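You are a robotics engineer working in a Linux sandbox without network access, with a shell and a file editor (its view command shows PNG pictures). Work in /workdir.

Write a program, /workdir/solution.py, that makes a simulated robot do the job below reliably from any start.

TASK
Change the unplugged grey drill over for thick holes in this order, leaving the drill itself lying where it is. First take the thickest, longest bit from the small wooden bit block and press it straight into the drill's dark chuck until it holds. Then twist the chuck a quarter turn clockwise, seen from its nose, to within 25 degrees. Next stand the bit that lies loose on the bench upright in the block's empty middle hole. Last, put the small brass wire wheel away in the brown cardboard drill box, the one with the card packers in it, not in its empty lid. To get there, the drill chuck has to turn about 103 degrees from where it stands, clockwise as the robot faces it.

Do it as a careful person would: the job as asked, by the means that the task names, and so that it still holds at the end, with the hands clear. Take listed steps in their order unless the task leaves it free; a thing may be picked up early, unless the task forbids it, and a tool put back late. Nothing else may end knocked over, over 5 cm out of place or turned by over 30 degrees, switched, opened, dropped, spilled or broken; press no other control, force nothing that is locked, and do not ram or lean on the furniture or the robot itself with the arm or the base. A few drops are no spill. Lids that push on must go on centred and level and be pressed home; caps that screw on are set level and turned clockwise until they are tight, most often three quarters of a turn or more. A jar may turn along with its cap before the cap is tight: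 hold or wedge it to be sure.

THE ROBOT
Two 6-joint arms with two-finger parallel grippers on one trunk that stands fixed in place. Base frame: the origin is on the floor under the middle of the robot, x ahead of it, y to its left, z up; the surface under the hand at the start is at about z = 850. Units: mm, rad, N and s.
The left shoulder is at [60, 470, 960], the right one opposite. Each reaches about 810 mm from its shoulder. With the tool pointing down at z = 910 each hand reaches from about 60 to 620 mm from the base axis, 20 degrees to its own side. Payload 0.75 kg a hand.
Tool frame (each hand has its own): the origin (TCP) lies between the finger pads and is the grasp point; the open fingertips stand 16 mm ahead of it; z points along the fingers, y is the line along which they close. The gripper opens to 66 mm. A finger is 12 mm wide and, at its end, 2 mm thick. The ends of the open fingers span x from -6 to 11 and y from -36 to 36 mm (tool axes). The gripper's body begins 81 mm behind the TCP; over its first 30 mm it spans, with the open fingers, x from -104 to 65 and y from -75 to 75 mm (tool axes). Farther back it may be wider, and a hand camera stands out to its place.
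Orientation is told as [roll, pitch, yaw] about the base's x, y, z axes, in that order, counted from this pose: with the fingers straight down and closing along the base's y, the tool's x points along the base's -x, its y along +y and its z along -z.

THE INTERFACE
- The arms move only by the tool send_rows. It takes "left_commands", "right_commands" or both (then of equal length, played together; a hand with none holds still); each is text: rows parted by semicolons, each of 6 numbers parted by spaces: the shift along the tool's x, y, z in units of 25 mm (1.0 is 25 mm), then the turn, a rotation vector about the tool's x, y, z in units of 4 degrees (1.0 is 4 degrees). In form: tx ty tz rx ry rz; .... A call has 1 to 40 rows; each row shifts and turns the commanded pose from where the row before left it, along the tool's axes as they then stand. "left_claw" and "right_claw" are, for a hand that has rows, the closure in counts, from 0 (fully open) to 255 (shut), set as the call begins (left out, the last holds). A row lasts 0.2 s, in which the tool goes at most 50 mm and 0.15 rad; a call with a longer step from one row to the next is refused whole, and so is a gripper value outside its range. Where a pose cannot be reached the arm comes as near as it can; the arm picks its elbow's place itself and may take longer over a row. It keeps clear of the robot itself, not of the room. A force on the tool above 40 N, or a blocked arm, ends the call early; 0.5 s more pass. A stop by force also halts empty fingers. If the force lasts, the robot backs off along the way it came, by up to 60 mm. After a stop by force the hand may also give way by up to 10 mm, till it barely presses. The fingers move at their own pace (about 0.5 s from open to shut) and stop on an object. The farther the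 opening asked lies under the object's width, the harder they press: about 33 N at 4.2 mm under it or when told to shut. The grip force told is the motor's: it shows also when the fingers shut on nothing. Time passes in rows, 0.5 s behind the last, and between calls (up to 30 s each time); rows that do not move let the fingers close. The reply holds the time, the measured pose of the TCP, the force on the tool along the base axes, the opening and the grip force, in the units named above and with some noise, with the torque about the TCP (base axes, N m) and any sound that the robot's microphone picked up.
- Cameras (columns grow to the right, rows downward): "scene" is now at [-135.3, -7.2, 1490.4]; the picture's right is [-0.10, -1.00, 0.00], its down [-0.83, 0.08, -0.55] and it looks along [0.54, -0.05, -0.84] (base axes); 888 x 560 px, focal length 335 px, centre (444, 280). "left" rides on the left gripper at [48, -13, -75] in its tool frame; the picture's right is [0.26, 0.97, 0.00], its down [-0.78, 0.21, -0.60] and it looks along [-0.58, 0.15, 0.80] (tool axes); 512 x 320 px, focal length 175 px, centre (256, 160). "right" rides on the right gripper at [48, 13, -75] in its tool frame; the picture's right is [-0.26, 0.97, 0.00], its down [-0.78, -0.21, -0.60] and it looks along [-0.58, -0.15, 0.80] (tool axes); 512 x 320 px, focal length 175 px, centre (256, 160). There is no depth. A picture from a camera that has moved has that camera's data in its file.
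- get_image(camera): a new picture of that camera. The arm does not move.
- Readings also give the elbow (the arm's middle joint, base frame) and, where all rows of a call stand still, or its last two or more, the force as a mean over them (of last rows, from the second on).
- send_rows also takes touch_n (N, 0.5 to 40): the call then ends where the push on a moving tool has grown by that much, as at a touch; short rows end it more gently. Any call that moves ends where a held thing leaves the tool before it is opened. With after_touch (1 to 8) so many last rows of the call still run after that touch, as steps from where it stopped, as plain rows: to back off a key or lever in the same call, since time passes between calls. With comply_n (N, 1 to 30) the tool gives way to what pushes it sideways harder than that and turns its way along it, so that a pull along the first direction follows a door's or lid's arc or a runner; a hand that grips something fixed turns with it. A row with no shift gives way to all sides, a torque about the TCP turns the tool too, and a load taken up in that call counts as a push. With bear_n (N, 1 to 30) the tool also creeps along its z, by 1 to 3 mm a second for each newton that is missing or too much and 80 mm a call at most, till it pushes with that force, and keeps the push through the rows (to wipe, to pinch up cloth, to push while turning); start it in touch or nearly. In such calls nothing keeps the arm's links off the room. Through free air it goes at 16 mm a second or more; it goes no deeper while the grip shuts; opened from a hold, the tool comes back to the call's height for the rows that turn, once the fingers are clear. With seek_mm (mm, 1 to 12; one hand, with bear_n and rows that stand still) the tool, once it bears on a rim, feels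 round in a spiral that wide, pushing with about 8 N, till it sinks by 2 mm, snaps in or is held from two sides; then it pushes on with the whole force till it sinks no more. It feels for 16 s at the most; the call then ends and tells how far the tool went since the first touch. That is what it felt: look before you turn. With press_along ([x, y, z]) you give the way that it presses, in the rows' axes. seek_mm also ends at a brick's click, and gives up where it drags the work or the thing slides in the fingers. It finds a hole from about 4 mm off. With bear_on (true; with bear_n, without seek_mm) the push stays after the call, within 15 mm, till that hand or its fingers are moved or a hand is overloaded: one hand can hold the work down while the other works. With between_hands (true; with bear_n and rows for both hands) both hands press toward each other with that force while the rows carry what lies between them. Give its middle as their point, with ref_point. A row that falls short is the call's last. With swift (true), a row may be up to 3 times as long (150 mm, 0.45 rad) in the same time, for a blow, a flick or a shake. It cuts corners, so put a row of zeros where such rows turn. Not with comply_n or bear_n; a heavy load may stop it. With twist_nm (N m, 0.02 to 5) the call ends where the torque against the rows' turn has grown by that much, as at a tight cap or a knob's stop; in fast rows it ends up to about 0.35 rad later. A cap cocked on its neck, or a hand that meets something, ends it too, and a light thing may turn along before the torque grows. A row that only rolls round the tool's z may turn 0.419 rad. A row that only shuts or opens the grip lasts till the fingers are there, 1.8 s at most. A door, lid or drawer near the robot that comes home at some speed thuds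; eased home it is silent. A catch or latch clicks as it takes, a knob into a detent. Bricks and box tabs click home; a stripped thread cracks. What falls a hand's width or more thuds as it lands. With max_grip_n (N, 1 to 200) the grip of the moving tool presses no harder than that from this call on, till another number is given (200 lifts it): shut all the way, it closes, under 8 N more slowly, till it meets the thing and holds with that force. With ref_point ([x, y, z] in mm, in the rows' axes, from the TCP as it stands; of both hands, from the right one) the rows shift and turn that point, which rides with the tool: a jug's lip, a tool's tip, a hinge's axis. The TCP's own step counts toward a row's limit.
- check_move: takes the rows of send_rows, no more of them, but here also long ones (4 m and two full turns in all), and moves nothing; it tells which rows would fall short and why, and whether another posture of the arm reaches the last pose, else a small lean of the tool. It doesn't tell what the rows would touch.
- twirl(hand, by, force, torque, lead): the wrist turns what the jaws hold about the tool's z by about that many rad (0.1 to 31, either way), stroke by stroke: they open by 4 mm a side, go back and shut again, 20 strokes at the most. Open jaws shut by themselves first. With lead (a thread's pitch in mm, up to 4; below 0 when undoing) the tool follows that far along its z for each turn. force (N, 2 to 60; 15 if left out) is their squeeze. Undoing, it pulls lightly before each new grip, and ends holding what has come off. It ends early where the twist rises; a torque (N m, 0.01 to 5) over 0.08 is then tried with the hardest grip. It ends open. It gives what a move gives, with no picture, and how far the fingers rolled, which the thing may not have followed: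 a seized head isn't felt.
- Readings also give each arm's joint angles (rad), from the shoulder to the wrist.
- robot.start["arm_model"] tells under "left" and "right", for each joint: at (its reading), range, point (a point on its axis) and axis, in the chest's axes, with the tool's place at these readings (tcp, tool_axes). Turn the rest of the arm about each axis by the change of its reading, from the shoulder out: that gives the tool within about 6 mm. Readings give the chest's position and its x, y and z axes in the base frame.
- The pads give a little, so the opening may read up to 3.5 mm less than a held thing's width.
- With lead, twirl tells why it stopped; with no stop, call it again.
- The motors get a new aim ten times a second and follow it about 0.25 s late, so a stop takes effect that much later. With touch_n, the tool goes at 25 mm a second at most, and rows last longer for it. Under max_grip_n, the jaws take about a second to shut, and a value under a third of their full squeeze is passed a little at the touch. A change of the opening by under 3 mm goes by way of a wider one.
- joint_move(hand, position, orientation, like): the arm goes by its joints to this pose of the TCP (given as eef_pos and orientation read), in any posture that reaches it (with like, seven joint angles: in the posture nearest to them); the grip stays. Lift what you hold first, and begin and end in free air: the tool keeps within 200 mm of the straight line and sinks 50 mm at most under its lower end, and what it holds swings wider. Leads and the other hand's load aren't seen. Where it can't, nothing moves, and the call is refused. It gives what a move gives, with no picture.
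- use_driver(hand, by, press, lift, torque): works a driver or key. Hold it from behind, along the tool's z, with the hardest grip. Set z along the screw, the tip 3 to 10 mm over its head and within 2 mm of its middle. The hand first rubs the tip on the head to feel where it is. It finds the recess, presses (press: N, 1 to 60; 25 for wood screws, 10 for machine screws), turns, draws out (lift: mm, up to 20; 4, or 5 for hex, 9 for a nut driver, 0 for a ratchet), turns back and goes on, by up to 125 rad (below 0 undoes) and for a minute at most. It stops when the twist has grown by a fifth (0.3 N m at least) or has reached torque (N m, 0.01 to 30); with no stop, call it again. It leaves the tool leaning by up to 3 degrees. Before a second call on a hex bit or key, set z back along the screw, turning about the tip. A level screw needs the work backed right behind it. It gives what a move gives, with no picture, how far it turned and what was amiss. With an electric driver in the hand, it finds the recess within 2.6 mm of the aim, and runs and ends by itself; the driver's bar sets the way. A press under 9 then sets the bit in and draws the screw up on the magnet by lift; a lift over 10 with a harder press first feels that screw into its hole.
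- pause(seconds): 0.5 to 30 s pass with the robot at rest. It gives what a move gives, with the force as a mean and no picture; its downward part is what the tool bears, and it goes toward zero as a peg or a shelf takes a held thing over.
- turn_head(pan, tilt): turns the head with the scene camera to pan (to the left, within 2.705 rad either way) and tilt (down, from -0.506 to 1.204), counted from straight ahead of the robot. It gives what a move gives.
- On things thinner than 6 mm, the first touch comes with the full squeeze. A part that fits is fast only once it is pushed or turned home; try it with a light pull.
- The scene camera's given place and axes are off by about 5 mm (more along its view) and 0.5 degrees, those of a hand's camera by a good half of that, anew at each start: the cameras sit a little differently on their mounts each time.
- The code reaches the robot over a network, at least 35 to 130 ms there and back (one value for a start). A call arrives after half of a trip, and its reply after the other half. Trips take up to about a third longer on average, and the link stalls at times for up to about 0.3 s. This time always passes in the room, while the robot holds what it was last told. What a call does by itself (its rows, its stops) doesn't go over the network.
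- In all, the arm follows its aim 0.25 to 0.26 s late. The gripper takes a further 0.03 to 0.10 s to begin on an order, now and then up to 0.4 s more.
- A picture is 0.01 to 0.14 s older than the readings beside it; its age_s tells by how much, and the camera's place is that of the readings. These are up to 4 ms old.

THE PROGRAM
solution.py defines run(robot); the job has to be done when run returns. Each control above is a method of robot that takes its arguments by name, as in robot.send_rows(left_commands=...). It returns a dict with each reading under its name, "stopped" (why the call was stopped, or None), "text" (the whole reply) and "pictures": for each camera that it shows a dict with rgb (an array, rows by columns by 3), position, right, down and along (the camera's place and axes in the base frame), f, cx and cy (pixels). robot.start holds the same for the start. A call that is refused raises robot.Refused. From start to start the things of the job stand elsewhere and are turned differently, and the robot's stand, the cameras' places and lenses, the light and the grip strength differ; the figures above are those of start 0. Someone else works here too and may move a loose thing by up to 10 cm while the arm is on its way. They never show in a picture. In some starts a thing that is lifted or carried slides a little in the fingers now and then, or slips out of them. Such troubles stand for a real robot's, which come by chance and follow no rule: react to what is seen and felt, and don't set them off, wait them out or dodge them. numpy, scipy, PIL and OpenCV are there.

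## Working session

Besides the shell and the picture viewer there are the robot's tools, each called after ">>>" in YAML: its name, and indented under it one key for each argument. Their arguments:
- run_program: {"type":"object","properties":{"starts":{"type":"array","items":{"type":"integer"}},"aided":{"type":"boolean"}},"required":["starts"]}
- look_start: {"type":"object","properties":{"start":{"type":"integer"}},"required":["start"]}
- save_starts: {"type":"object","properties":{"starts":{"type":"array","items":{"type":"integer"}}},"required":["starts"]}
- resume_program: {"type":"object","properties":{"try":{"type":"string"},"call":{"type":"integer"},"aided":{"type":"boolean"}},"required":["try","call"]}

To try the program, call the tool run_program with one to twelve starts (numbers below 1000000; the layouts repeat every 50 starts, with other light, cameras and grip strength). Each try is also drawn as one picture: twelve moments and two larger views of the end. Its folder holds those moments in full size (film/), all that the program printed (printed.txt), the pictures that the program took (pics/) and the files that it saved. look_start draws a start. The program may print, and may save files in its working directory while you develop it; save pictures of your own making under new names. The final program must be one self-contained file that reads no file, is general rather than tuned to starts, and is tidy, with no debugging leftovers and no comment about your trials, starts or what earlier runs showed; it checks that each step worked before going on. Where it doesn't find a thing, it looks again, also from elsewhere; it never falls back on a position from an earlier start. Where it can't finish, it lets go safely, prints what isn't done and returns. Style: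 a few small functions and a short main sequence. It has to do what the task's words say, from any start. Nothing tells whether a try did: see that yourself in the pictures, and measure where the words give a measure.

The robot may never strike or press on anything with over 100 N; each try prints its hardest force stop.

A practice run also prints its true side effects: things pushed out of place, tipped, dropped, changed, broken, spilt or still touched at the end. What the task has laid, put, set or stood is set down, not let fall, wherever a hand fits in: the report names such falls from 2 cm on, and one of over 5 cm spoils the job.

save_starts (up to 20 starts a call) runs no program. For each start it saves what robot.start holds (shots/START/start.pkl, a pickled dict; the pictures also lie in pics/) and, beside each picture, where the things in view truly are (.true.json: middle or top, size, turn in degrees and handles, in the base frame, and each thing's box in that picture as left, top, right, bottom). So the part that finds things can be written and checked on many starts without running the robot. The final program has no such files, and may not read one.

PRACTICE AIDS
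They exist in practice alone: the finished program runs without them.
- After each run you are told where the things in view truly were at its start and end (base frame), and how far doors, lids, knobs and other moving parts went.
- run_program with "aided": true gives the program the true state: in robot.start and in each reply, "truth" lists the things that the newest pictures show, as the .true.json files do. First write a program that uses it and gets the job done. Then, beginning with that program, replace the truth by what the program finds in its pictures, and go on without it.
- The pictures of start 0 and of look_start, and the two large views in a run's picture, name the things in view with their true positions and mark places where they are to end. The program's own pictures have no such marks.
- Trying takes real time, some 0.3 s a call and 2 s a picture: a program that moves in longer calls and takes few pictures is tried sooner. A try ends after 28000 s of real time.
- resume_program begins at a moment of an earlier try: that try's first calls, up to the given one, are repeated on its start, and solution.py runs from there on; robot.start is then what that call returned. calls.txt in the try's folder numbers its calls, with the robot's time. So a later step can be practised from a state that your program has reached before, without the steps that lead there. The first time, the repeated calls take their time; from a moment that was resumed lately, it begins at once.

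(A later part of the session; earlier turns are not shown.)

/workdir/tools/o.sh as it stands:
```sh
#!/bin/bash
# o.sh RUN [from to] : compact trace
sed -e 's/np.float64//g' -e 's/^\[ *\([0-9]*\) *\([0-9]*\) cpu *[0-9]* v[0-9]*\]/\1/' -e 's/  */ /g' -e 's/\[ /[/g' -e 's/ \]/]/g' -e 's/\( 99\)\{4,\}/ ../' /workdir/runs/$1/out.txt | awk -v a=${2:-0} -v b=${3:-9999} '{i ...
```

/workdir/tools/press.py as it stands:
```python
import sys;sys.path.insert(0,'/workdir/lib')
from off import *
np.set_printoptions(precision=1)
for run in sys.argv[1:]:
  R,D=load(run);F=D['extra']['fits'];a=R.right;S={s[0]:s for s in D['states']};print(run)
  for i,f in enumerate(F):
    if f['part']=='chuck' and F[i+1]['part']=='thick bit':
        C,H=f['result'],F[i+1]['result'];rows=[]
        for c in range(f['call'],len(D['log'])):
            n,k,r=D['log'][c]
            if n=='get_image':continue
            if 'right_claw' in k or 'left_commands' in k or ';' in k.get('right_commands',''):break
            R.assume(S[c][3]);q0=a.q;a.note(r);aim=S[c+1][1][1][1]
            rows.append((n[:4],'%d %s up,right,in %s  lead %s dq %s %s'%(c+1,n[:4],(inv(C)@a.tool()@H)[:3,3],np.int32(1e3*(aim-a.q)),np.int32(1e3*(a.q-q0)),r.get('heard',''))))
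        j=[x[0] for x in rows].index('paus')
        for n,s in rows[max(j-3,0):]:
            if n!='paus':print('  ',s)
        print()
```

>>> run_program:
  starts: [2,5,6,8,15,16,18,19,22,26]
  aided: true

```text
start 2: the program ran to its end; ended at 762 s after 406 calls; force stops 0; side effects: none; picture: runs/023_start2/film.png
truly, at the start (base frame, mm): drill chuck nose middle [367.0, -19.0, 883.0], turned 89.0 degrees; drill chuck middle [387.0, -19.0, 883.0], turned to 1.2 degrees (shut 0.0, open 360.0); medium drill bit middle [316.0, -230.0, 853.0], turned -90.0 degrees; bit block slot top [370.0, -375.0, 857.0], turned 172.0 degrees; wire wheel middle [249.0, 142.0, 874.0], turned 158.0 degrees; cardboard drill box top [619.0, 260.0, 853.0], turned -85.0 degrees; thick drill bit middle [328.0, -369.0, 911.0], turned 172.0 degrees; thin drill bit middle [412.0, -381.0, 899.0], turned 172.0 degrees; drill bit block middle [370.0, -375.0, 865.0], turned 172.0 degrees; electric drill middle [494.0, 14.0, 877.0], turned -1.0 degrees; grey drill cord middle [541.0, -216.0, 896.0]; drill trigger middle [525.0, 26.0, 874.0], slid to -0.0 (shut 0.0, open 7.0); drill plug middle [584.0, -150.0, 871.0], turned -90.0 degrees; wood chip middle [543.0, -445.0, 852.0], turned -120.0 degrees
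truly, at the end (base frame, mm): drill chuck nose middle [368.0, -18.0, 884.0], turned -91.0 degrees; drill chuck middle [388.0, -19.0, 884.0], turned to -95.6 degrees (shut 0.0, open 360.0); medium drill bit middle [373.0, -377.0, 905.0], turned 107.0 degrees; bit block slot top [373.0, -376.0, 857.0], turned 172.0 degrees; wire wheel middle [250.0, 88.0, 874.0], turned -118.0 degrees; cardboard drill box top [619.0, 260.0, 853.0], turned -85.0 degrees; thin drill bit middle [415.0, -383.0, 899.0], turned 172.0 degrees; drill bit block middle [373.0, -376.0, 865.0], turned 172.0 degrees; cartridge fuse middle [384.0, -570.0, 857.0], turned -80.0 degrees; cartridge fuse middle [384.0, -645.0, 857.0], turned -105.0 degrees; wood chip middle [543.0, -445.0, 852.0], turned -120.0 degrees; timber batten middle [300.0, 770.0, 870.0], turned -88.0 degrees; gate battery middle [495.0, -690.0, 897.0], turned -87.0 degrees; cardboard box lid middle [598.0, 515.0, 926.0], turned -85.0 degrees; grey drill cord middle [541.0, -216.0, 896.0]; inner bench outlet switch middle [625.0, -645.0, 1033.0], turned to 0.0 degrees (shut 0.0, open 48.0)
truly, parts that move: drill chuck turns from 0 (shut) to 360 (open) degrees: 1.2 at the start, -95.6 to 1.3 on the way, -95.6 at the end; drill trigger slides from 0 (shut) to 7 (open) mm: -0 at the start, -0 to -0 on the way, -0 at the end; inner bench outlet switch turns from 0 (shut) to 48 (open) degrees: 0 at the start, 0 to 0 on the way, 0 at the end; blue charger black clamp lever turns from 0 (shut) to 28 (open) degrees: -0 at the start, -0 to -0 on the way, -0 at the end; multimeter dial turns from 0 (shut) to 180 (open) degrees: 0 at the start, 0 to 0 on the way, 0 at the end

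start 5: the program ran to its end; ended at 473 s after 270 calls; force stops 0; side effects: none; picture: runs/023_start5/film.png
truly, at the start (base frame, mm): drill chuck nose middle [367.0, 30.0, 883.0], turned 90.0 degrees; drill chuck middle [387.0, 30.0, 883.0], turned to 1.1 degrees (shut 0.0, open 360.0); medium drill bit middle [316.0, -180.0, 853.0], turned -90.0 degrees; bit block slot top [375.0, -251.0, 857.0], turned -37.0 degrees; wire wheel middle [250.0, 257.0, 874.0], turned -129.0 degrees; cardboard drill box top [619.0, 310.0, 853.0], turned -85.0 degrees; thin drill bit middle [341.0, -226.0, 899.0], turned -37.0 degrees; thick drill bit middle [408.0, -276.0, 911.0], turned -37.0 degrees; drill bit block middle [375.0, -251.0, 865.0], turned -37.0 degrees; electric drill middle [494.0, 64.0, 877.0], turned 0.0 degrees; grey drill cord middle [539.0, -166.0, 898.0]; drill trigger middle [525.0, 76.0, 874.0], slid to -0.0 (shut 0.0, open 7.0); drill plug middle [584.0, -100.0, 871.0], turned -90.0 degrees
truly, at the end (base frame, mm): drill chuck nose middle [367.0, 28.0, 884.0], turned -90.0 degrees; drill chuck middle [387.0, 28.0, 884.0], turned to -95.7 degrees (shut 0.0, open 360.0); medium drill bit middle [378.0, -250.0, 905.0], turned 59.0 degrees; bit block slot top [376.0, -250.0, 857.0], turned -37.0 degrees; wire wheel middle [556.0, 329.0, 868.0], turned 35.0 degrees; cardboard drill box top [619.0, 310.0, 853.0], turned -85.0 degrees; cartridge fuse middle [384.0, -520.0, 857.0], turned -80.0 degrees; thin drill bit middle [343.0, -225.0, 899.0], turned -37.0 degrees; cartridge fuse middle [384.0, -595.0, 857.0], turned -105.0 degrees; drill bit block middle [376.0, -250.0, 865.0], turned -37.0 degrees; card scrap middle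 [505.0, 439.0, 851.0], turned -70.0 degrees; gate battery middle [495.0, -640.0, 897.0], turned -87.0 degrees; wood chip middle [543.0, -395.0, 852.0], turned -120.0 degrees; inner bench outlet switch middle [625.0, -595.0, 1033.0], turned to 0.0 degrees (shut 0.0, open 48.0); cardboard box lid middle [598.0, 565.0, 926.0], turned -85.0 degrees; timber batten middle [300.0, 820.0, 870.0], turned -88.0 degrees
truly, parts that move: drill chuck turns from 0 (shut) to 360 (open) degrees: 1.1 at the start, -95.7 to 1.2 on the way, -95.7 at the end; drill trigger slides from 0 (shut) to 7 (open) mm: -0 at the start, -0 to -0 on the way, -0 at the end; inner bench outlet switch turns from 0 (shut) to 48 (open) degrees: 0 at the start, 0 to 0 on the way, 0 at the end; blue charger black clamp lever turns from 0 (shut) to 28 (open) degrees: -0 at the start, -0 to -0 on the way, -0 at the end; multimeter dial turns from 0 (shut) to 180 (open) degrees: 0 at the start, 0 to 0 on the way, 0 at the end

start 6: the program ran to its end; ended at 449 s after 266 calls; force stops 0; side effects: none; picture: runs/023_start6/film.png
truly, at the start (base frame, mm): drill chuck nose middle [367.0, -20.0, 883.0], turned 90.0 degrees; drill chuck middle [387.0, -21.0, 883.0], turned to 1.0 degrees (shut 0.0, open 360.0); medium drill bit middle [316.0, -230.0, 853.0], turned -90.0 degrees; bit block slot top [459.0, -128.0, 857.0], turned -178.0 degrees; wire wheel middle [402.0, 235.0, 874.0], turned 61.0 degrees; cardboard drill box top [619.0, 260.0, 853.0], turned -85.0 degrees; thick drill bit middle [417.0, -130.0, 911.0], turned -178.0 degrees; drill bit block middle [459.0, -128.0, 865.0], turned -178.0 degrees; thin drill bit middle [501.0, -126.0, 899.0], turned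 -178.0 degrees; electric drill middle [494.0, 13.0, 877.0], turned 0.0 degrees; grey drill cord middle [535.0, -193.0, 893.0]; drill trigger middle [525.0, 26.0, 874.0], slid to -0.0 (shut 0.0, open 7.0); drill plug middle [584.0, -150.0, 871.0], turned -90.0 degrees
truly, at the end (base frame, mm): drill chuck nose middle [367.0, -23.0, 884.0], turned -90.0 degrees; drill chuck middle [387.0, -23.0, 884.0], turned to -104.7 degrees (shut 0.0, open 360.0); medium drill bit middle [458.0, -133.0, 905.0], turned 55.0 degrees; bit block slot top [459.0, -132.0, 857.0], turned -174.0 degrees; wire wheel middle [604.0, 293.0, 868.0], turned -38.0 degrees; cardboard drill box top [619.0, 260.0, 853.0], turned -85.0 degrees; cartridge fuse middle [384.0, -570.0, 857.0], turned -80.0 degrees; cartridge fuse middle [384.0, -645.0, 857.0], turned -105.0 degrees; wood chip middle [543.0, -445.0, 852.0], turned -120.0 degrees; timber batten middle [300.0, 770.0, 870.0], turned -88.0 degrees; gate battery middle [495.0, -690.0, 897.0], turned -87.0 degrees; cardboard box lid middle [598.0, 515.0, 926.0], turned -85.0 degrees; grey drill cord middle [534.0, -193.0, 892.0]; inner bench outlet switch middle [625.0, -645.0, 1033.0], turned to 0.0 degrees (shut 0.0, open 48.0); drill bit block middle [459.0, -132.0, 865.0], turned -174.0 degrees; marked pine block middle [490.0, 750.0, 867.0], turned -86.0 degrees
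truly, parts that move: drill chuck turns from 0 (shut) to 360 (open) degrees: 1 at the start, -104.8 to 1 on the way, -104.7 at the end; drill trigger slides from 0 (shut) to 7 (open) mm: -0 at the start, -0 to -0 on the way, -0 at the end; inner bench outlet switch turns from 0 (shut) to 48 (open) degrees: 0 at the start, 0 to 0 on the way, 0 at the end; blue charger black clamp lever turns from 0 (shut) to 28 (open) degrees: -0 at the start, -0 to -0 on the way, -0 at the end; start key slides from 0 (shut) to 2 (open) mm: -0 at the start, -0 to -0 on the way, -0 at the end; multimeter dial turns from 0 (shut) to 180 (open) degrees: 0 at the start, 0 to 0 on the way, 0 at the end; charge rate knob turns from 0 (shut) to 120 (open) degrees: 60 at the start, 60 to 60 on the way, 60 at the end

start 8: the program did not end by itself; ended at 289 s after 174 calls; force stops 0; side effects: none; picture: runs/023_start8/film.png
truly, at the start (base frame, mm): drill chuck nose middle [367.0, 30.0, 883.0], turned 90.0 degrees; drill chuck middle [388.0, 29.0, 883.0], turned to 1.0 degrees (shut 0.0, open 360.0); medium drill bit middle [316.0, -180.0, 853.0], turned -90.0 degrees; bit block slot top [402.0, -278.0, 857.0], turned -33.0 degrees; wire wheel middle [307.0, 80.0, 874.0], turned -145.0 degrees; cardboard drill box top [619.0, 310.0, 853.0], turned -85.0 degrees; thin drill bit middle [367.0, -255.0, 899.0], turned -33.0 degrees; thick drill bit middle [437.0, -301.0, 911.0], turned -33.0 degrees; drill bit block middle [402.0, -278.0, 865.0], turned -33.0 degrees; grey drill cord middle [561.0, -175.0, 892.0]; electric drill middle [494.0, 63.0, 877.0], turned 0.0 degrees; drill trigger middle [525.0, 76.0, 874.0], slid to -0.0 (shut 0.0, open 7.0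); drill plug middle [584.0, -100.0, 871.0], turned -90.0 degrees; wood chip middle [543.0, -395.0, 852.0], turned -120.0 degrees; cartridge fuse middle [384.0, -520.0, 857.0], turned -80.0 degrees
truly, at the end (base frame, mm): drill chuck nose middle [368.0, 32.0, 884.0], turned -91.0 degrees; drill chuck middle [388.0, 32.0, 884.0], turned to -90.5 degrees (shut 0.0, open 360.0); medium drill bit middle [316.0, -180.0, 853.0], turned -90.0 degrees; bit block slot top [401.0, -278.0, 857.0], turned -33.0 degrees; wire wheel middle [307.0, 80.0, 874.0], turned -145.0 degrees; cardboard drill box top [619.0, 310.0, 853.0], turned -85.0 degrees; thick drill bit middle [320.0, 33.0, 884.0], turned -91.0 degrees; electric drill middle [495.0, 64.0, 877.0], turned -1.0 degrees; drill trigger middle [526.0, 76.0, 874.0], slid to -0.0 (shut 0.0, open 7.0); thin drill bit middle [365.0, -255.0, 899.0], turned -33.0 degrees; drill bit block middle [401.0, -278.0, 865.0], turned -33.0 degrees; drill plug middle [584.0, -99.0, 871.0], turned -89.0 degrees; grey drill cord middle [561.0, -174.0, 891.0]; cardboard box lid middle [598.0, 565.0, 926.0], turned -85.0 degrees; timber batten middle [300.0, 820.0, 870.0], turned -88.0 degrees; cardboard drill box middle [619.0, 310.0, 887.0], turned -85.0 degrees
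truly, parts that move: drill chuck turns from 0 (shut) to 360 (open) degrees: 1 at the start, -90.5 to 1 on the way, -90.5 at the end; drill trigger slides from 0 (shut) to 7 (open) mm: -0 at the start, -0 to -0 on the way, -0 at the end; inner bench outlet switch turns from 0 (shut) to 48 (open) degrees: 0 at the start, 0 to 0 on the way, 0 at the end; blue charger black clamp lever turns from 0 (shut) to 28 (open) degrees: -0 at the start, -0 to -0 on the way, -0 at the end; multimeter dial turns from 0 (shut) to 180 (open) degrees: 0 at the start, 0 to 0 on the way, 0 at the end

start 15: the program ran to its end; ended at 486 s after 321 calls; force stops 0; side effects: bit tipped; picture: runs/023_start15/film.png
truly, at the start (base frame, mm): drill chuck nose middle [355.0, 34.0, 874.0], turned 92.0 degrees; drill chuck middle [374.0, 27.0, 877.0], turned to 12.8 degrees (shut 0.0, open 360.0); medium drill bit middle [316.0, -180.0, 853.0], turned -90.0 degrees; bit block slot top [469.0, -205.0, 857.0], turned -172.0 degrees; wire wheel middle [266.0, 271.0, 874.0], turned 25.0 degrees; cardboard drill box top [619.0, 310.0, 853.0], turned -85.0 degrees; thick drill bit middle [427.0, -211.0, 911.0], turned -172.0 degrees; drill trigger middle [518.0, 22.0, 896.0], slid to -0.0 (shut 0.0, open 7.0); electric drill middle [485.0, 21.0, 892.0], turned -21.0 degrees; drill bit block middle [469.0, -205.0, 865.0], turned -172.0 degrees; thin drill bit middle [511.0, -199.0, 899.0], turned -172.0 degrees; grey drill cord middle [547.0, 20.0, 911.0]; drill plug middle [567.0, -114.0, 872.0], turned -102.0 degrees; cardboard drill box middle [619.0, 310.0, 887.0], turned -85.0 degrees
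truly, at the end (base frame, mm): drill chuck nose middle [371.0, 33.0, 874.0], turned 119.0 degrees; drill chuck middle [391.0, 29.0, 876.0], turned to 1.0 degrees (shut 0.0, open 360.0); medium drill bit middle [316.0, -180.0, 853.0], turned -90.0 degrees; bit block slot top [468.0, -205.0, 857.0], turned -172.0 degrees; wire wheel middle [266.0, 271.0, 874.0], turned 25.0 degrees; cardboard drill box top [619.0, 310.0, 853.0], turned -85.0 degrees; cartridge fuse middle [384.0, -520.0, 857.0], turned -80.0 degrees; cartridge fuse middle [384.0, -595.0, 857.0], turned -105.0 degrees; thick drill bit middle [263.0, -234.0, 854.0], turned -76.0 degrees; gate battery middle [495.0, -640.0, 897.0], turned -87.0 degrees; wood chip middle [543.0, -395.0, 852.0], turned -120.0 degrees; drill bit block middle [468.0, -205.0, 865.0], turned -172.0 degrees; thin drill bit middle [510.0, -199.0, 899.0], turned -172.0 degrees; inner bench outlet switch middle [625.0, -595.0, 1033.0], turned to 0.0 degrees (shut 0.0, open 48.0); cardboard box lid middle [598.0, 565.0, 926.0], turned -85.0 degrees; timber batten middle [300.0, 820.0, 870.0], turned -88.0 degrees
truly, parts that move: drill chuck turns from 0 (shut) to 360 (open) degrees: 12.8 at the start, -0.3 to 14.7 on the way, 1 at the end; drill trigger slides from 0 (shut) to 7 (open) mm: -0 at the start, -0 to 1.2 on the way, -0 at the end; inner bench outlet switch turns from 0 (shut) to 48 (open) degrees: 0 at the start, 0 to 0 on the way, 0 at the end; blue charger black clamp lever turns from 0 (shut) to 28 (open) degrees: -0 at the start, -0 to -0 on the way, -0 at the end; multimeter dial turns from 0 (shut) to 180 (open) degrees: 0 at the start, 0 to 0 on the way, 0 at the end

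start 16: the program ran to its end; ended at 511 s after 353 calls; force stops 0; side effects: bit tipped; drill was pushed out of place; picture: runs/023_start16/film.png
truly, at the start (base frame, mm): drill chuck nose middle [352.0, 26.0, 875.0], turned 95.0 degrees; drill chuck middle [371.0, 20.0, 877.0], turned to 12.9 degrees (shut 0.0, open 360.0); medium drill bit middle [316.0, -180.0, 853.0], turned -90.0 degrees; bit block slot top [462.0, -95.0, 857.0], turned -178.0 degrees; wire wheel middle [256.0, 264.0, 874.0], turned 15.0 degrees; cardboard drill box top [619.0, 310.0, 853.0], turned -85.0 degrees; thick drill bit middle [420.0, -97.0, 911.0], turned -179.0 degrees; drill bit block middle [462.0, -95.0, 865.0], turned -178.0 degrees; thin drill bit middle [503.0, -94.0, 899.0], turned -154.0 degrees; electric drill middle [482.0, 22.0, 892.0], turned -17.0 degrees; drill trigger middle [515.0, 25.0, 896.0], slid to -0.0 (shut 0.0, open 7.0); grey drill cord middle [545.0, 25.0, 911.0]; drill plug middle [584.0, -109.0, 872.0], turned -96.0 degrees
truly, at the end (base frame, mm): drill chuck nose middle [405.0, 75.0, 876.0], turned 73.0 degrees; drill chuck middle [424.0, 67.0, 878.0], turned to 38.3 degrees (shut 0.0, open 360.0); medium drill bit middle [316.0, -180.0, 853.0], turned -90.0 degrees; bit block slot top [460.0, -92.0, 857.0], turned 180.0 degrees; wire wheel middle [256.0, 264.0, 874.0], turned 15.0 degrees; cardboard drill box top [619.0, 311.0, 853.0], turned -85.0 degrees; cartridge fuse middle [384.0, -520.0, 857.0], turned -80.0 degrees; cartridge fuse middle [384.0, -595.0, 857.0], turned -105.0 degrees; gate battery middle [495.0, -640.0, 897.0], turned -87.0 degrees; wood chip middle [543.0, -395.0, 852.0], turned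 -120.0 degrees; inner bench outlet switch middle [625.0, -595.0, 1033.0], turned to 0.0 degrees (shut 0.0, open 48.0); cardboard box lid middle [598.0, 565.0, 926.0], turned -85.0 degrees; timber batten middle [300.0, 820.0, 870.0], turned -88.0 degrees; cardboard drill box middle [619.0, 311.0, 887.0], turned -85.0 degrees
truly, parts that move: drill chuck turns from 0 (shut) to 360 (open) degrees: 12.9 at the start, 9.8 to 39.4 on the way, 38.3 at the end; drill trigger slides from 0 (shut) to 7 (open) mm: -0 at the start, -0 to 4.1 on the way, -0 at the end; inner bench outlet switch turns from 0 (shut) to 48 (open) degrees: 0 at the start, 0 to 0 on the way, 0 at the end; blue charger black clamp lever turns from 0 (shut) to 28 (open) degrees: -0 at the start, -0 to -0 on the way, -0 at the end; blue charger red clamp lever turns from 0 (shut) to 28 (open) degrees: -0 at the start, -0 to -0 on the way, -0 at the end; multimeter dial turns from 0 (shut) to 180 (open) degrees: 0 at the start, 0 to 0 on the way, 0 at the end

start 18: the program ran to its end; ended at 642 s after 325 calls; force stops 0; side effects: bit tipped; picture: runs/023_start18/film.png
truly, at the start (base frame, mm): drill chuck nose middle [367.0, 31.0, 883.0], turned 89.0 degrees; drill chuck middle [387.0, 31.0, 883.0], turned to 1.0 degrees (shut 0.0, open 360.0); medium drill bit middle [316.0, -180.0, 853.0], turned -90.0 degrees; bit block slot top [414.0, -76.0, 857.0], turned 13.0 degrees; wire wheel middle [257.0, 243.0, 874.0], turned -141.0 degrees; cardboard drill box top [619.0, 310.0, 853.0], turned -85.0 degrees; thin drill bit middle [373.0, -85.0, 899.0], turned 13.0 degrees; thick drill bit middle [455.0, -67.0, 911.0], turned 13.0 degrees; drill bit block middle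 [414.0, -76.0, 865.0], turned 13.0 degrees; electric drill middle [494.0, 64.0, 877.0], turned -1.0 degrees; drill trigger middle [525.0, 76.0, 874.0], slid to -0.0 (shut 0.0, open 7.0); grey drill cord middle [535.0, -152.0, 893.0]; drill plug middle [584.0, -100.0, 871.0], turned -90.0 degrees; cardboard drill box middle [619.0, 310.0, 887.0], turned -85.0 degrees
truly, at the end (base frame, mm): drill chuck nose middle [367.0, 31.0, 884.0], turned 89.0 degrees; drill chuck middle [387.0, 31.0, 884.0], turned to 1.0 degrees (shut 0.0, open 360.0); medium drill bit middle [316.0, -171.0, 853.0], turned 88.0 degrees; bit block slot top [411.0, -72.0, 857.0], turned 21.0 degrees; wire wheel middle [257.0, 243.0, 874.0], turned -141.0 degrees; cardboard drill box top [619.0, 310.0, 853.0], turned -85.0 degrees; cartridge fuse middle [384.0, -520.0, 857.0], turned -80.0 degrees; cartridge fuse middle [384.0, -595.0, 857.0], turned -105.0 degrees; thick drill bit middle [301.0, -228.0, 854.0], turned 30.0 degrees; gate battery middle [495.0, -640.0, 897.0], turned -87.0 degrees; wood chip middle [543.0, -395.0, 852.0], turned -120.0 degrees; inner bench outlet switch middle [625.0, -595.0, 1033.0], turned to 0.0 degrees (shut 0.0, open 48.0); cardboard box lid middle [598.0, 565.0, 926.0], turned -85.0 degrees; thin drill bit middle [372.0, -87.0, 899.0], turned 29.0 degrees; timber batten middle [300.0, 820.0, 870.0], turned -88.0 degrees; cardboard drill box middle [619.0, 310.0, 887.0], turned -85.0 degrees
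truly, parts that move: drill chuck turns from 0 (shut) to 360 (open) degrees: 1 at the start, 1 to 1 on the way, 1 at the end; drill trigger slides from 0 (shut) to 7 (open) mm: -0 at the start, -0 to -0 on the way, -0 at the end; inner bench outlet switch turns from 0 (shut) to 48 (open) degrees: 0 at the start, 0 to 0 on the way, 0 at the end; blue charger black clamp lever turns from 0 (shut) to 28 (open) degrees: -0 at the start, -0 to -0 on the way, -0 at the end; blue charger red clamp lever turns from 0 (shut) to 28 (open) degrees: -0 at the start, -0 to -0 on the way, -0 at the end; multimeter dial turns from 0 (shut) to 180 (open) degrees: 0 at the start, 0 to 0 on the way, 0 at the end

start 19: the program ran to its end; ended at 551 s after 317 calls; force stops 0; side effects: none; picture: runs/023_start19/film.png
truly, at the start (base frame, mm): drill chuck nose middle [355.0, -16.0, 874.0], turned 92.0 degrees; drill chuck middle [374.0, -23.0, 877.0], turned to 12.8 degrees (shut 0.0, open 360.0); medium drill bit middle [316.0, -230.0, 853.0], turned -90.0 degrees; bit block slot top [438.0, -234.0, 857.0], turned -175.0 degrees; wire wheel middle [448.0, 223.0, 874.0], turned 67.0 degrees; cardboard drill box top [619.0, 260.0, 853.0], turned -85.0 degrees; thick drill bit middle [396.0, -238.0, 911.0], turned -175.0 degrees; thin drill bit middle [480.0, -230.0, 899.0], turned -175.0 degrees; drill bit block middle [438.0, -234.0, 865.0], turned -175.0 degrees; electric drill middle [485.0, -29.0, 892.0], turned -21.0 degrees; drill trigger middle [518.0, -28.0, 896.0], slid to -0.0 (shut 0.0, open 7.0); grey drill cord middle [547.0, -30.0, 911.0]; drill plug middle [567.0, -164.0, 872.0], turned -102.0 degrees; wood chip middle [543.0, -445.0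, 852.0], turned -120.0 degrees
truly, at the end (base frame, mm): drill chuck nose middle [359.0, -17.0, 875.0], turned -109.0 degrees; drill chuck middle [378.0, -24.0, 877.0], turned to -85.8 degrees (shut 0.0, open 360.0); medium drill bit middle [440.0, -236.0, 905.0], turned -15.0 degrees; bit block slot top [440.0, -236.0, 857.0], turned -174.0 degrees; wire wheel middle [606.0, 293.0, 868.0], turned -127.0 degrees; cardboard drill box top [619.0, 260.0, 853.0], turned -85.0 degrees; cartridge fuse middle [384.0, -570.0, 857.0], turned -80.0 degrees; cartridge fuse middle [384.0, -645.0, 857.0], turned -105.0 degrees; drill bit block middle [440.0, -236.0, 865.0], turned -174.0 degrees; thin drill bit middle [482.0, -232.0, 899.0], turned -174.0 degrees; wood chip middle [543.0, -445.0, 852.0], turned -120.0 degrees; timber batten middle [300.0, 770.0, 870.0], turned -88.0 degrees; gate battery middle [495.0, -690.0, 897.0], turned -87.0 degrees; cardboard box lid middle [598.0, 515.0, 926.0], turned -85.0 degrees; inner bench outlet switch middle [625.0, -645.0, 1033.0], turned to 0.0 degrees (shut 0.0, open 48.0); marked pine block middle [490.0, 750.0, 867.0], turned -86.0 degrees
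truly, parts that move: drill chuck turns from 0 (shut) to 360 (open) degrees: 12.8 at the start, -85.8 to 12.9 on the way, -85.8 at the end; drill trigger slides from 0 (shut) to 7 (open) mm: -0 at the start, -0 to 0.6 on the way, -0 at the end; inner bench outlet switch turns from 0 (shut) to 48 (open) degrees: 0 at the start, 0 to 0 on the way, 0 at the end; blue charger black clamp lever turns from 0 (shut) to 28 (open) degrees: -0 at the start, -0 to -0 on the way, -0 at the end; charge rate knob turns from 0 (shut) to 120 (open) degrees: 60 at the start, 60 to 60 on the way, 60 at the end; multimeter dial turns from 0 (shut) to 180 (open) degrees: 0 at the start, 0 to 0 on the way, 0 at the end

start 22: the program ran to its end; ended at 365 s after 188 calls; force stops 0; side effects: bit tipped; picture: runs/023_start22/film.png
truly, at the start (base frame, mm): drill chuck nose middle [355.0, -16.0, 874.0], turned 92.0 degrees; drill chuck middle [374.0, -23.0, 877.0], turned to 12.8 degrees (shut 0.0, open 360.0); medium drill bit middle [316.0, -230.0, 853.0], turned -90.0 degrees; wire wheel middle [304.0, 179.0, 874.0], turned -119.0 degrees; cardboard drill box top [619.0, 260.0, 853.0], turned -85.0 degrees; thin drill bit middle [416.0, -180.0, 899.0], turned -17.0 degrees; thick drill bit middle [496.0, -204.0, 911.0], turned -17.0 degrees; drill bit block middle [456.0, -192.0, 865.0], turned -17.0 degrees; electric drill middle [485.0, -29.0, 892.0], turned -21.0 degrees; drill trigger middle [518.0, -28.0, 896.0], slid to -0.0 (shut 0.0, open 7.0); grey drill cord middle [547.0, -30.0, 911.0]; drill plug middle [567.0, -164.0, 872.0], turned -102.0 degrees; cardboard drill box middle [619.0, 260.0, 887.0], turned -85.0 degrees
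truly, at the end (base frame, mm): drill chuck nose middle [355.0, -16.0, 874.0], turned 92.0 degrees; drill chuck middle [374.0, -23.0, 877.0], turned to 12.8 degrees (shut 0.0, open 360.0); medium drill bit middle [316.0, -230.0, 853.0], turned -90.0 degrees; wire wheel middle [304.0, 179.0, 874.0], turned -119.0 degrees; cardboard drill box top [619.0, 260.0, 853.0], turned -85.0 degrees; cartridge fuse middle [384.0, -570.0, 857.0], turned -80.0 degrees; cartridge fuse middle [384.0, -645.0, 857.0], turned -105.0 degrees; thick drill bit middle [480.0, -393.0, 854.0], turned -1.0 degrees; thin drill bit middle [415.0, -180.0, 899.0], turned -17.0 degrees; wood chip middle [543.0, -445.0, 852.0], turned -120.0 degrees; gate battery middle [495.0, -690.0, 897.0], turned -87.0 degrees; timber batten middle [300.0, 770.0, 870.0], turned -88.0 degrees; drill bit block middle [456.0, -192.0, 865.0], turned -17.0 degrees; cardboard box lid middle [598.0, 515.0, 926.0], turned -85.0 degrees; inner bench outlet switch middle [625.0, -645.0, 1033.0], turned to 0.0 degrees (shut 0.0, open 48.0); marked pine block middle [490.0, 750.0, 867.0], turned -86.0 degrees
truly, parts that move: drill chuck turns from 0 (shut) to 360 (open) degrees: 12.8 at the start, 12.8 to 12.8 on the way, 12.8 at the end; drill trigger slides from 0 (shut) to 7 (open) mm: -0 at the start, -0 to -0 on the way, -0 at the end; inner bench outlet switch turns from 0 (shut) to 48 (open) degrees: 0 at the start, 0 to 0 on the way, 0 at the end; blue charger black clamp lever turns from 0 (shut) to 28 (open) degrees: -0 at the start, -0 to -0 on the way, -0 at the end; start key slides from 0 (shut) to 2 (open) mm: -0 at the start, -0 to -0 on the way, -0 at the end; multimeter dial turns from 0 (shut) to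 180 (open) degrees: 0 at the start, 0 to 0 on the way, 0 at the end; blue charger red clamp lever turns from 0 (shut) to 28 (open) degrees: -0 at the start, -0 to -0 on the way, -0 at the end

start 26: the program ran to its end; ended at 400 s after 229 calls; force stops 0; side effects: bit tipped; picture: runs/023_start26/film.png
truly, at the start (base frame, mm): drill chuck nose middle [367.0, 29.0, 883.0], turned 90.0 degrees; drill chuck middle [388.0, 29.0, 883.0], turned to 1.0 degrees (shut 0.0, open 360.0); medium drill bit middle [316.0, -180.0, 853.0], turned -90.0 degrees; bit block slot top [348.0, -92.0, 857.0], turned -165.0 degrees; wire wheel middle [393.0, 212.0, 874.0], turned -96.0 degrees; cardboard drill box top [619.0, 310.0, 853.0], turned -85.0 degrees; thick drill bit middle [307.0, -103.0, 911.0], turned -165.0 degrees; thin drill bit middle [389.0, -81.0, 899.0], turned -165.0 degrees; drill bit block middle [348.0, -92.0, 865.0], turned -165.0 degrees; electric drill middle [494.0, 63.0, 877.0], turned 0.0 degrees; drill trigger middle [525.0, 75.0, 874.0], slid to -0.0 (shut 0.0, open 7.0); grey drill cord middle [534.0, -148.0, 892.0]; drill plug middle [584.0, -100.0, 871.0], turned -90.0 degrees; cardboard drill box middle [619.0, 310.0, 887.0], turned -85.0 degrees
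truly, at the end (base frame, mm): drill chuck nose middle [397.0, 22.0, 884.0], turned 93.0 degrees; drill chuck middle [418.0, 23.0, 884.0], turned to -0.7 degrees (shut 0.0, open 360.0); medium drill bit middle [316.0, -180.0, 853.0], turned -90.0 degrees; bit block slot top [348.0, -92.0, 857.0], turned -165.0 degrees; wire wheel middle [393.0, 212.0, 874.0], turned -96.0 degrees; cardboard drill box top [619.0, 310.0, 853.0], turned -85.0 degrees; cartridge fuse middle [384.0, -520.0, 857.0], turned -80.0 degrees; cartridge fuse middle [384.0, -595.0, 857.0], turned -105.0 degrees; thick drill bit middle [331.0, -219.0, 854.0], turned -106.0 degrees; gate battery middle [495.0, -640.0, 897.0], turned -87.0 degrees; wood chip middle [543.0, -395.0, 852.0], turned -120.0 degrees; inner bench outlet switch middle [625.0, -595.0, 1033.0], turned to 0.0 degrees (shut 0.0, open 48.0); cardboard box lid middle [598.0, 565.0, 926.0], turned -85.0 degrees; timber batten middle [300.0, 820.0, 870.0], turned -88.0 degrees; drill bit block middle [348.0, -92.0, 865.0], turned -165.0 degrees; thin drill bit middle [388.0, -81.0, 899.0], turned -165.0 degrees
truly, parts that move: drill chuck turns from 0 (shut) to 360 (open) degrees: 1 at the start, -0.7 to 1 on the way, -0.7 at the end; drill trigger slides from 0 (shut) to 7 (open) mm: -0 at the start, -0 to -0 on the way, -0 at the end; inner bench outlet switch turns from 0 (shut) to 48 (open) degrees: 0 at the start, 0 to 0 on the way, 0 at the end; multimeter dial turns from 0 (shut) to 180 (open) degrees: 0 at the start, 0 to 0 on the way, 0 at the end; blue charger black clamp lever turns from 0 (shut) to 28 (open) degrees: -0 at the start, -0 to -0 on the way, -0 at the end; blue charger red clamp lever turns from 0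 (shut) to 28 (open) degrees: -0 at the start, -0 to -0 on the way, -0 at the end
```

```bash
cd /workdir; for s in 2 5 6 8 15 16 18 19 22 26; do echo == $s; tools/o.sh 023_start$s | grep -E "Trying|heard|END|Not done|Error|stopped" | cut -c1-130 | uniq -c | sed 's/^ *//'; done; tail -c 600 runs/023_start8/out.txt; tail -c 600 runs/023_start8/printed.txt; ls runs/023_start8
```

```text
== 2
2 Trying to press the thick bit into the chuck: the drill is no longer where it was
1  [call 147 heard: snap]
1  [call 264 heard: thud]
1  [call 265 heard: thud, thud, thud, thud]
3 Trying to put the wire wheel in the drill box: the wire wheel is no longer where it was
3 Trying to put the wire wheel in the drill box: no pose is both within reach and clear
1 Not done: put the wire wheel in the drill box
1 406 END real 1399 s
== 5
1  [call 114 heard: snap]
1 270 END real 941 s
== 6
1  [call 113 heard: snap]
1 266 END real 910 s
== 8
1  [call 123 heard: snap]
== 15
1 Trying to press the thick bit into the chuck: the thick bit did not go home in the chuck
1 Trying to press the thick bit into the chuck: the drill is no longer where it was
4 Trying to press the thick bit into the chuck: the thick bit did not go home in the chuck
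1 Not done: press the thick bit into the chuck; twist the chuck a quarter turn; stand the loose bit in the block's middle hole; put 
1 321 END real 1094 s
== 16
2 Trying to press the thick bit into the chuck: the thick bit did not go home in the chuck
1  [call 223 heard: click]
3 Trying to press the thick bit into the chuck: the thick bit did not go home in the chuck
1 Trying to press the thick bit into the chuck: no pose is both within reach and clear
1 Not done: press the thick bit into the chuck; twist the chuck a quarter turn; stand the loose bit in the block's middle hole; put 
1 338 END real 1305 s
== 18
2 Trying to press the thick bit into the chuck: the thick bit is nowhere to be seen
1 Trying to press the thick bit into the chuck: the thick bit is no longer where it was
1  [call 251 send_rows stopped: stopped in row 7 (right hand): the held thing left the tool; the commanded pose is now the measured 
1 Trying to press the thick bit into the chuck: the right arm was stopped (stopped in row 7 (right hand): the held thing left the to
1 Trying to press the thick bit into the chuck: the thick bit has slid in the fingers
1 Trying to press the thick bit into the chuck: the drill is no longer where it was
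1 Not done: press the thick bit into the chuck; twist the chuck a quarter turn; stand the loose bit in the block's middle hole; put 
1 325 END real 1181 s
== 19
1 Trying to press the thick bit into the chuck: the drill is no longer where it was
1  [call 139 heard: snap]
1 Trying to stand the loose bit in the block's middle hole: the loose bit is no longer where it was
1 312 END real 1106 s
== 22
6 Trying to press the thick bit into the chuck: the drill is no longer where it was
1 Not done: press the thick bit into the chuck; twist the chuck a quarter turn; stand the loose bit in the block's middle hole; put 
1 188 END real 760 s
== 26
1 Trying to press the thick bit into the chuck: the thick bit did not go home in the chuck
5 Trying to press the thick bit into the chuck: the drill is no longer where it was
1 Not done: press the thick bit into the chuck; twist the chuck a quarter turn; stand the loose bit in the block's middle hole; put 
1 228 END real 887 s
 253 cpu  45 v36] grip right 32.6
[ 155   260 cpu  45 v36] let go right drill [388  30 884] -58.5  electric [494  64 877] 0.0 11 twisted 63.8
[ 155   260 cpu  45 v36] choose plan_stroke right clear [ 7  7 15 20 41 48 98 99] q [ 0.99  0.58  1.41  0.06  0.49 -2.12] [ 0 18  1] 0.56
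[ 159   265 cpu  46 v37] fit#25 drill [357.5  29.  884.9] d [ 0.2  0.3 -0.4] c 0.95 [0.95] err [-2.5 -1.1  0.8]
[ 164   272 cpu  46 v37] settle right 4 [-0.7 -0.9 -2. ] 
[ 165   274 cpu  46 v37] grip right 32.7
[ 168   281 cpu  46 v37] let go right drill [388  32 884] -90.5  electric [495  64 877] -1.0 11 twisted 96.1
calls.txt
film
film.png
out.txt
pics
printed.txt
solution.py
```

```bash
cd /workdir && cat runs/023_start8/printed.txt | head; dmesg 2>/dev/null | tail -5; cat /sys/fs/cgroup/memory.events /sys/fs/cgroup/memory.peak /sys/fs/cgroup/memory.max 2>/dev/null; for s in 2 5 6 8 15 16 18 19 22 26; do echo == $s; tools/o.sh 023_start$s | grep -E "fit#[0-9]* chuck" ; done
```

```text
== 2
127 fit#22 chuck [357.9 -19. 883.9] d [0.2 0. -0.] c 0.45 [0.4 0.53] err [-2.1 -0.1 0.8]
== 5
93 fit#14 chuck [362.1 23.6 883.5] d [0.5 -0.4 0.3] c 0.33 [0.3 0.38] err [2.1 -6.5 0.6]
== 6
96 fit#14 chuck [361. -19.9 883.8] d [0.7 0.1 0.1] c 0.52 [0.5 0.52] err [1. 0.1 0.8]
== 8
95 fit#14 chuck [357.1 28.5 883.] d [0.4 -0.8 0.1] c 0.44 [0.49 0.32] err [-2.9 -1.4 0.2]
== 15
92 fit#14 chuck [349.6 38.6 873.8] d [-0.1 -0.2 0.1] c 0.49 [0.5 0.44] err [1.1 2. 0.5]
160 fit#29 chuck [358.3 34.9 873.8] d [0.2 0.4 -0.1] c 0.50 [0.48 0.48] err [0.1 1.2 0.4]
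207 fit#42 chuck [365.2 36.5 873.5] d [0.1 0.1 0.] c 0.54 [0.54 0.51] err [1. 2.1 0.2]
250 fit#53 chuck [364.7 36.1 873.8] d [-0. 0.2 -0.2] c 0.53 [0.55 0.47] err [0.5 1.7 0.5]
293 fit#64 chuck [365.1 35.4 873.9] d [0.1 0.4 -0.3] c 0.52 [0.55 0.46] err [0.9 2.1 0.6]
== 16
95 fit#14 chuck [343.7 28.7 874.9] d [0.2 -0.3 -0.4] c 0.45 [0.41 0.48] err [-1.7 0.6 0.5]
144 fit#26 chuck [363.1 47. 873.7] d [0.5 -1.2 -0.1] c 0.46 [0.48 0.42] err [-1.2 0.3 0.6]
190 fit#38 chuck [370.1 45.7 874.6] d [-0.1 0.1 0.1] c 0.41 [0.38 0.42] err [-0.9 -0.1 0.2]
251 fit#56 chuck [382.3 61.5 874.2] d [0.3 -0.3 0.1] c 0.41 [0.41 0.37] err [-0.8 0.2 0.9]
299 fit#67 chuck [389.3 72.3 875.] d [0.9 -0.3 0.4] c 0.44 [0.44 0.41] err [-0.9 0. 0.8]
== 18
== 19
110 fit#18 chuck [348.1 -14.7 874.3] d [0.2 0.1 0.3] c 0.48 [0.46 0.48] err [-0.4 -1.3 1.]
== 22
== 26
92 fit#14 chuck [363. 34.4 884.] d [0.6 0.1 -0.6] c 0.50 [0.5 0.47] err [3. 5.4 0.9]
```

```bash
cd /workdir && sed -i "s/for n,s in rows\[max(j-3,0):\]/for n,s in rows[max(j-2,0):]/; s/j=\[x\[0\] for x in rows\].index('paus')/j=[x[0] for x in rows+[('paus',)]].index('paus')/" tools/press.py; python3 tools/press.py 023_start{2,5,6,8,19,15,26} | sed 's/up,right,in//; s/  */ /g' | cut -c1-100
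```

```text
023_start2
 131 join [ 0.3 0.4 -1.3] lead [ 0 -10 -8 -6 -4 -1] dq [ 0 0 0 -8 0 1] 
 132 join [-1. -0.3 0.1] lead [ -4 -2 -12 -3 -1 0] dq [-3 3 0 -4 -6 -1] 
 135 join [-0.9 -0.7 0.4] lead [ -6 -36 -11 -8 2 1] dq [ 0 0 0 0 0 -2] 
 138 join [0.9 1.3 4.9] lead [ -6 -32 -10 -3 1 0] dq [-8 0 -2 -6 3 0] 
 141 join [1. 1.3 8.9] lead [ -7 0 -11 -5 -1 0] dq [-8 2 -1 -3 -6 -7] 
 144 join [ 0.6 1.3 12.3] lead [ -9 -2 -9 -10 -5 3] dq [ -6 4 -4 0 -2 -14] 
 147 join [-1.3 0.8 13.4] lead [-13 -3 -10 -14 -3 4] dq [-3 3 -1 5 -5 -6] snap

023_start5
 95 join [ 0.3 0.4 -1. ] lead [ 0 -44 -14 -7 -1 6] dq [ 0 -5 0 0 -3 -7] 
 96 join [-1.1 -0.2 -0.1] lead [ -4 -3 -12 -7 -3 3] dq [-2 4 -2 0 -2 -5] 
 99 join [-0.5 0.1 1.2] lead [ -4 -48 -11 -6 0 3] dq [-2 -1 -1 2 1 -3] 
 102 join [-0.5 0.1 2.8] lead [ -4 -1 -13 -5 -1 0] dq [-2 2 0 -2 -3 -2] 
 105 join [-0.2 0.2 5.3] lead [ -3 -11 -9 -9 -3 6] dq [-3 1 -3 1 0 -8] 
 108 join [-0.9 -0.2 7.9] lead [ -4 -4 -10 -8 -1 7] dq [-4 3 -3 0 -2 -9] 
 111 join [-0.1 0.2 9.8] lead [ -6 -35 -11 -8 -2 3] dq [-2 0 -1 0 0 0] 
 114 join [ 0.5 0.2 12.4] lead [ -5 -1 -13 -2 1 0] dq [-4 0 1 -6 -6 2] snap

023_start6
 103 join [-0.1 -0.4 -1.3] lead [ -3 -37 -7 -7 0 5] dq [ 0 0 -3 3 1 2] 
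 104 join [-0.5 -0.7 -0.4] lead [ -5 -2 -11 -4 -1 0] dq [-1 2 -1 -2 -1 0] 
 107 join [0.1 0.2 2.7] lead [ -7 -25 -10 -5 6 9] dq [-5 0 -1 -1 1 -9] 
 110 join [1.5 1. 8.1] lead [-4 -4 -8 5 0 -6] dq [-10 2 -1 -12 -9 6] 
 113 join [ 0.9 0.7 11.3] lead [ -9 -1 -13 5 0 -7] dq [-6 2 -2 -2 -6 -3] snap
Traceback (most recent call last):
  File "/workdir/tools/press.py", line 5, in <module>
    R,D=load(run);F=D['extra']['fits'];a=R.right;S={s[0]:s for s in D['states']};print(run)
        ~~~~^^^^^
  File "/workdir/lib/off.py", line 9, in load
    D=pickle.load(open(glob.glob(f'/workdir/runs/{run}/log.pkl')[0],'rb'))
                       ~~~~~~~~~~~~~~~~~~~~~~~~~~~~~~~~~~~~~~~~~^^^
IndexError: list index out of range
```

```bash
cd /workdir && python3 tools/press.py 023_start{19,15,16,26} | sed 's/up,right,in//; s/  */ /g; s/ lead.*dq \[.*\]//' | cut -c1-60 | awk 'BEGIN{ORS=" "}{if(NF==0||$1~/^023/)print "\n" $0; else {$2="";print $0}}'; tools/o.sh 023_start15 76 125
```

```text
023_start19 120  [-0.2 0.1 -1.4] 121  [ 2. -2. 0.4] 124  [-0.9 0.2 0.7] 127  [-1.1 0.9 6.5] 130  [0.3 0.5 8.7] 133  [-0.1 0.4 9.4] 136  [-1.2 0.1 11.8] 139  [ 1.2 0.2 15.4] snap 
 
023_start15 103  [ 0.5 0.3 -0.9] 104  [-1.2 0.1 -0.4] 107  [-0. 0.5 1.6] 110  [0.6 0.1 1.7] 113  [-0. -0.2 2.5] 
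 163  [-0.5 -0.2 -1. ] 164  [-0.8 0.3 1.4] 167  [-0.5 0.2 2.3] 170  [-0.4 0.4 3. ] 173  [ 0. -0.7 2.8] 176  [-0.2 -0.8 3.1] 179  [0.5 0.6 4.9] 
 209  [-0. 0.1 -1.2] 210  [-1.3 -0.3 -1.2] 213  [-1.1 0.5 -1.2] 216  [-0. 0.3 -1. ] 219  [-0.1 0. -1.2] 
 255  [-0. 0.4 -0.9] 256  [-0.9 -0.9 -1. ] 259  [-2. -0.3 -0.8] 262  [-1.3 -0.1 -0.7] 265  [-0.4 0.1 -0.1] 
 295  [ 0.2 -0.3 -0.8] 296  [ 0.8 -0.8 -1. ] 299  [-0.2 -0.8 -1.2] 302  [-0.1 0. -0.7] 305  [ 0.8 0. -0.8] 
 
023_start16 102  [-0.4 -0.2 -1.4] 103  [ 0. -0.8 -0.8] 106  [-0.2 1. 3. ] 109  [-0. 1.3 3.2] 112  [-0.1 0.1 4. ] 115  [-0.3 -0. 4.5] 
 147  [-0.3 0.5 -0.8] 148  [0.6 0. 1. ] 151  [-2.7 0.5 2.8] 154  [-1. 0.3 3.6] 157  [-0.1 -1.4 4. ] 160  [-0.7 1. 4.8] 
 192  [-0.4 0.1 -0.9] 193  [ 0.4 -0.9 -0.6] 196  [ 0.2 -0.1 0.3] 199  [0.5 0.4 2.5] 202  [-1. 0.3 4.1] 205  [ 0.7 1.9 10.3] 208  [ 0.1 3.9 19. ] 211  [ 0.2 1.4 20.2] 214  [-0.3 -0.3 20.4] 217  [-0.8 1.6 21.6] 220  [ 0.3 3.1 23.5] 223  [-1.1 8. 38.4] click 
 261  [ 0.3 -0. -1.4] 262  [-1.8 -0.5 -0.1] 265  [-0.4 0.1 0.9] 268  [-1.8 0.5 2.7] 271  [-1.6 0. 3.3] 
 311  [-2.7 0.4 -1.8] 312  [-1.2 -1.1 -0.7] 315  [ 0.9 -0.7 1. ] 318  [-1.1 0.6 3.5] 
 
023_start26 95  [ 0. -0. -1.6] 96  [-1.5 0.6 -0.1] 99  [-2.6 -0.3 -0.2] 102  [-1.3 -0.7 -0.2] 105  [ 0.1 -0.4 1.4] 108  [ 0.7 -0. 2.7] 111  [ 0.3 -0.5 3.5] 114  [-0.4 -0.6 3.8] 117  [ 0.3 3.6 11.3] 120  [ 0.3 5.3 19.7] 123  [ 0. 6.9 29.2] 
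 83 fit#10 thick bit [46. 0.4 38.8] d [1.2 0.4 0.5] c 0.59 [0.59 0.54 0.54] err [-0.7 -0.1 -1.5]
83 fit#11 thick bit [45.9 0.3 38.7] d [0. -0.1 -0.1] c 0.59 [0.59 0.57 0.53] err [-0.8 -0. -1.5]
83 fit#12 drill [349.5 38.5 873.9] d [-0.8 0.8 -0.2] c 0.74 [0.84 0.47 0.8 0.54] err [1. 1.9 0.5]
86 settle right 2 [-0.6 0.6 0.] drill [468 -205 865] -172.0 0
92 fit#13 thick bit [46.1 0.8 38.7] d [0. 0.5 0.2] c 0.52 [0.52] err [0.3 0.4 -0.7]
92 fit#14 chuck [349.6 38.6 873.8] d [-0.1 -0.2 0.1] c 0.49 [0.5 0.44] err [1.1 2. 0.5]
92 fit#15 thick bit [46. 0.8 39.1] d [-0.3 0.5 0.4] c 0.55 [0.53 0.54] err [0.6 0.6 -1.2]
103 settle right 11 [0.1 0.3 -0.5] drill [468 -205 865] -172.0 0
104 press right [0. -0. 0.] at [349.3 38.6 872.6] gap [1.2 -0.4 1.3] F [-2.5, -15.3, 3.2] thick [300 58 869] -108.0 95
106 fit#16 drill [350.1 38.5 873.9] d [0. -0.1 0.5] c 0.51 [0.51] err [-0.4 3.1 0.5]
107 press right [2. -1. 0.] at [350.9 37.5 873.9] gap [0.2 0.5 0.] F [-1.0, 12.1, -9.0] thick [302 57 871] -108.0 95
109 fit#17 drill [350.3 34.7 874.3] d [0.2 3.5 1.7] c 0.50 [0.5] err [-0.1 1.3 -1.1]
110 press right [2. -1. 0.] at [351. 37.9 874.6] gap [1.9 -0.6 -0.4] F [-1.5, 15.8, 1.5] thick [302 58 871] -108.0 95
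112 fit#18 drill [350.6 35.3 874.3] d [-0. -0.7 0.] c 0.54 [0.54] err [0.2 1.1 -1.1]
113 press right [4. -2. 0.] at [351.9 37.9 874.] gap [1.1 -0.7 0.1] F [-7.1, -3.0, 0.0] thick [303 57 871] -107.0 95
115 fit#19 drill [355.1 37. 874.5] d [-0.1 -3. 3.7] c 0.57 [0.57] err [-0.3 2.8 0.1]
Trying to press the thick bit into the chuck: the thick bit did not go home in the chuck
117 let go left drill [381 25 877] 10.9 electric [492 26 891] -18.0 9 twisted 0.0
122 fit#20 drill [358.5 36.2 875.2] d [0.5 -0.4 3.6] c 0.68 [0.68] err [0.3 2.4 1.7]
123 choose insert_thick_bit right clear [6 8 25 33 36 19 95 84 3] q [1.38 0.99 0.96 -0.92 1.16 -1.16] 0.26
```

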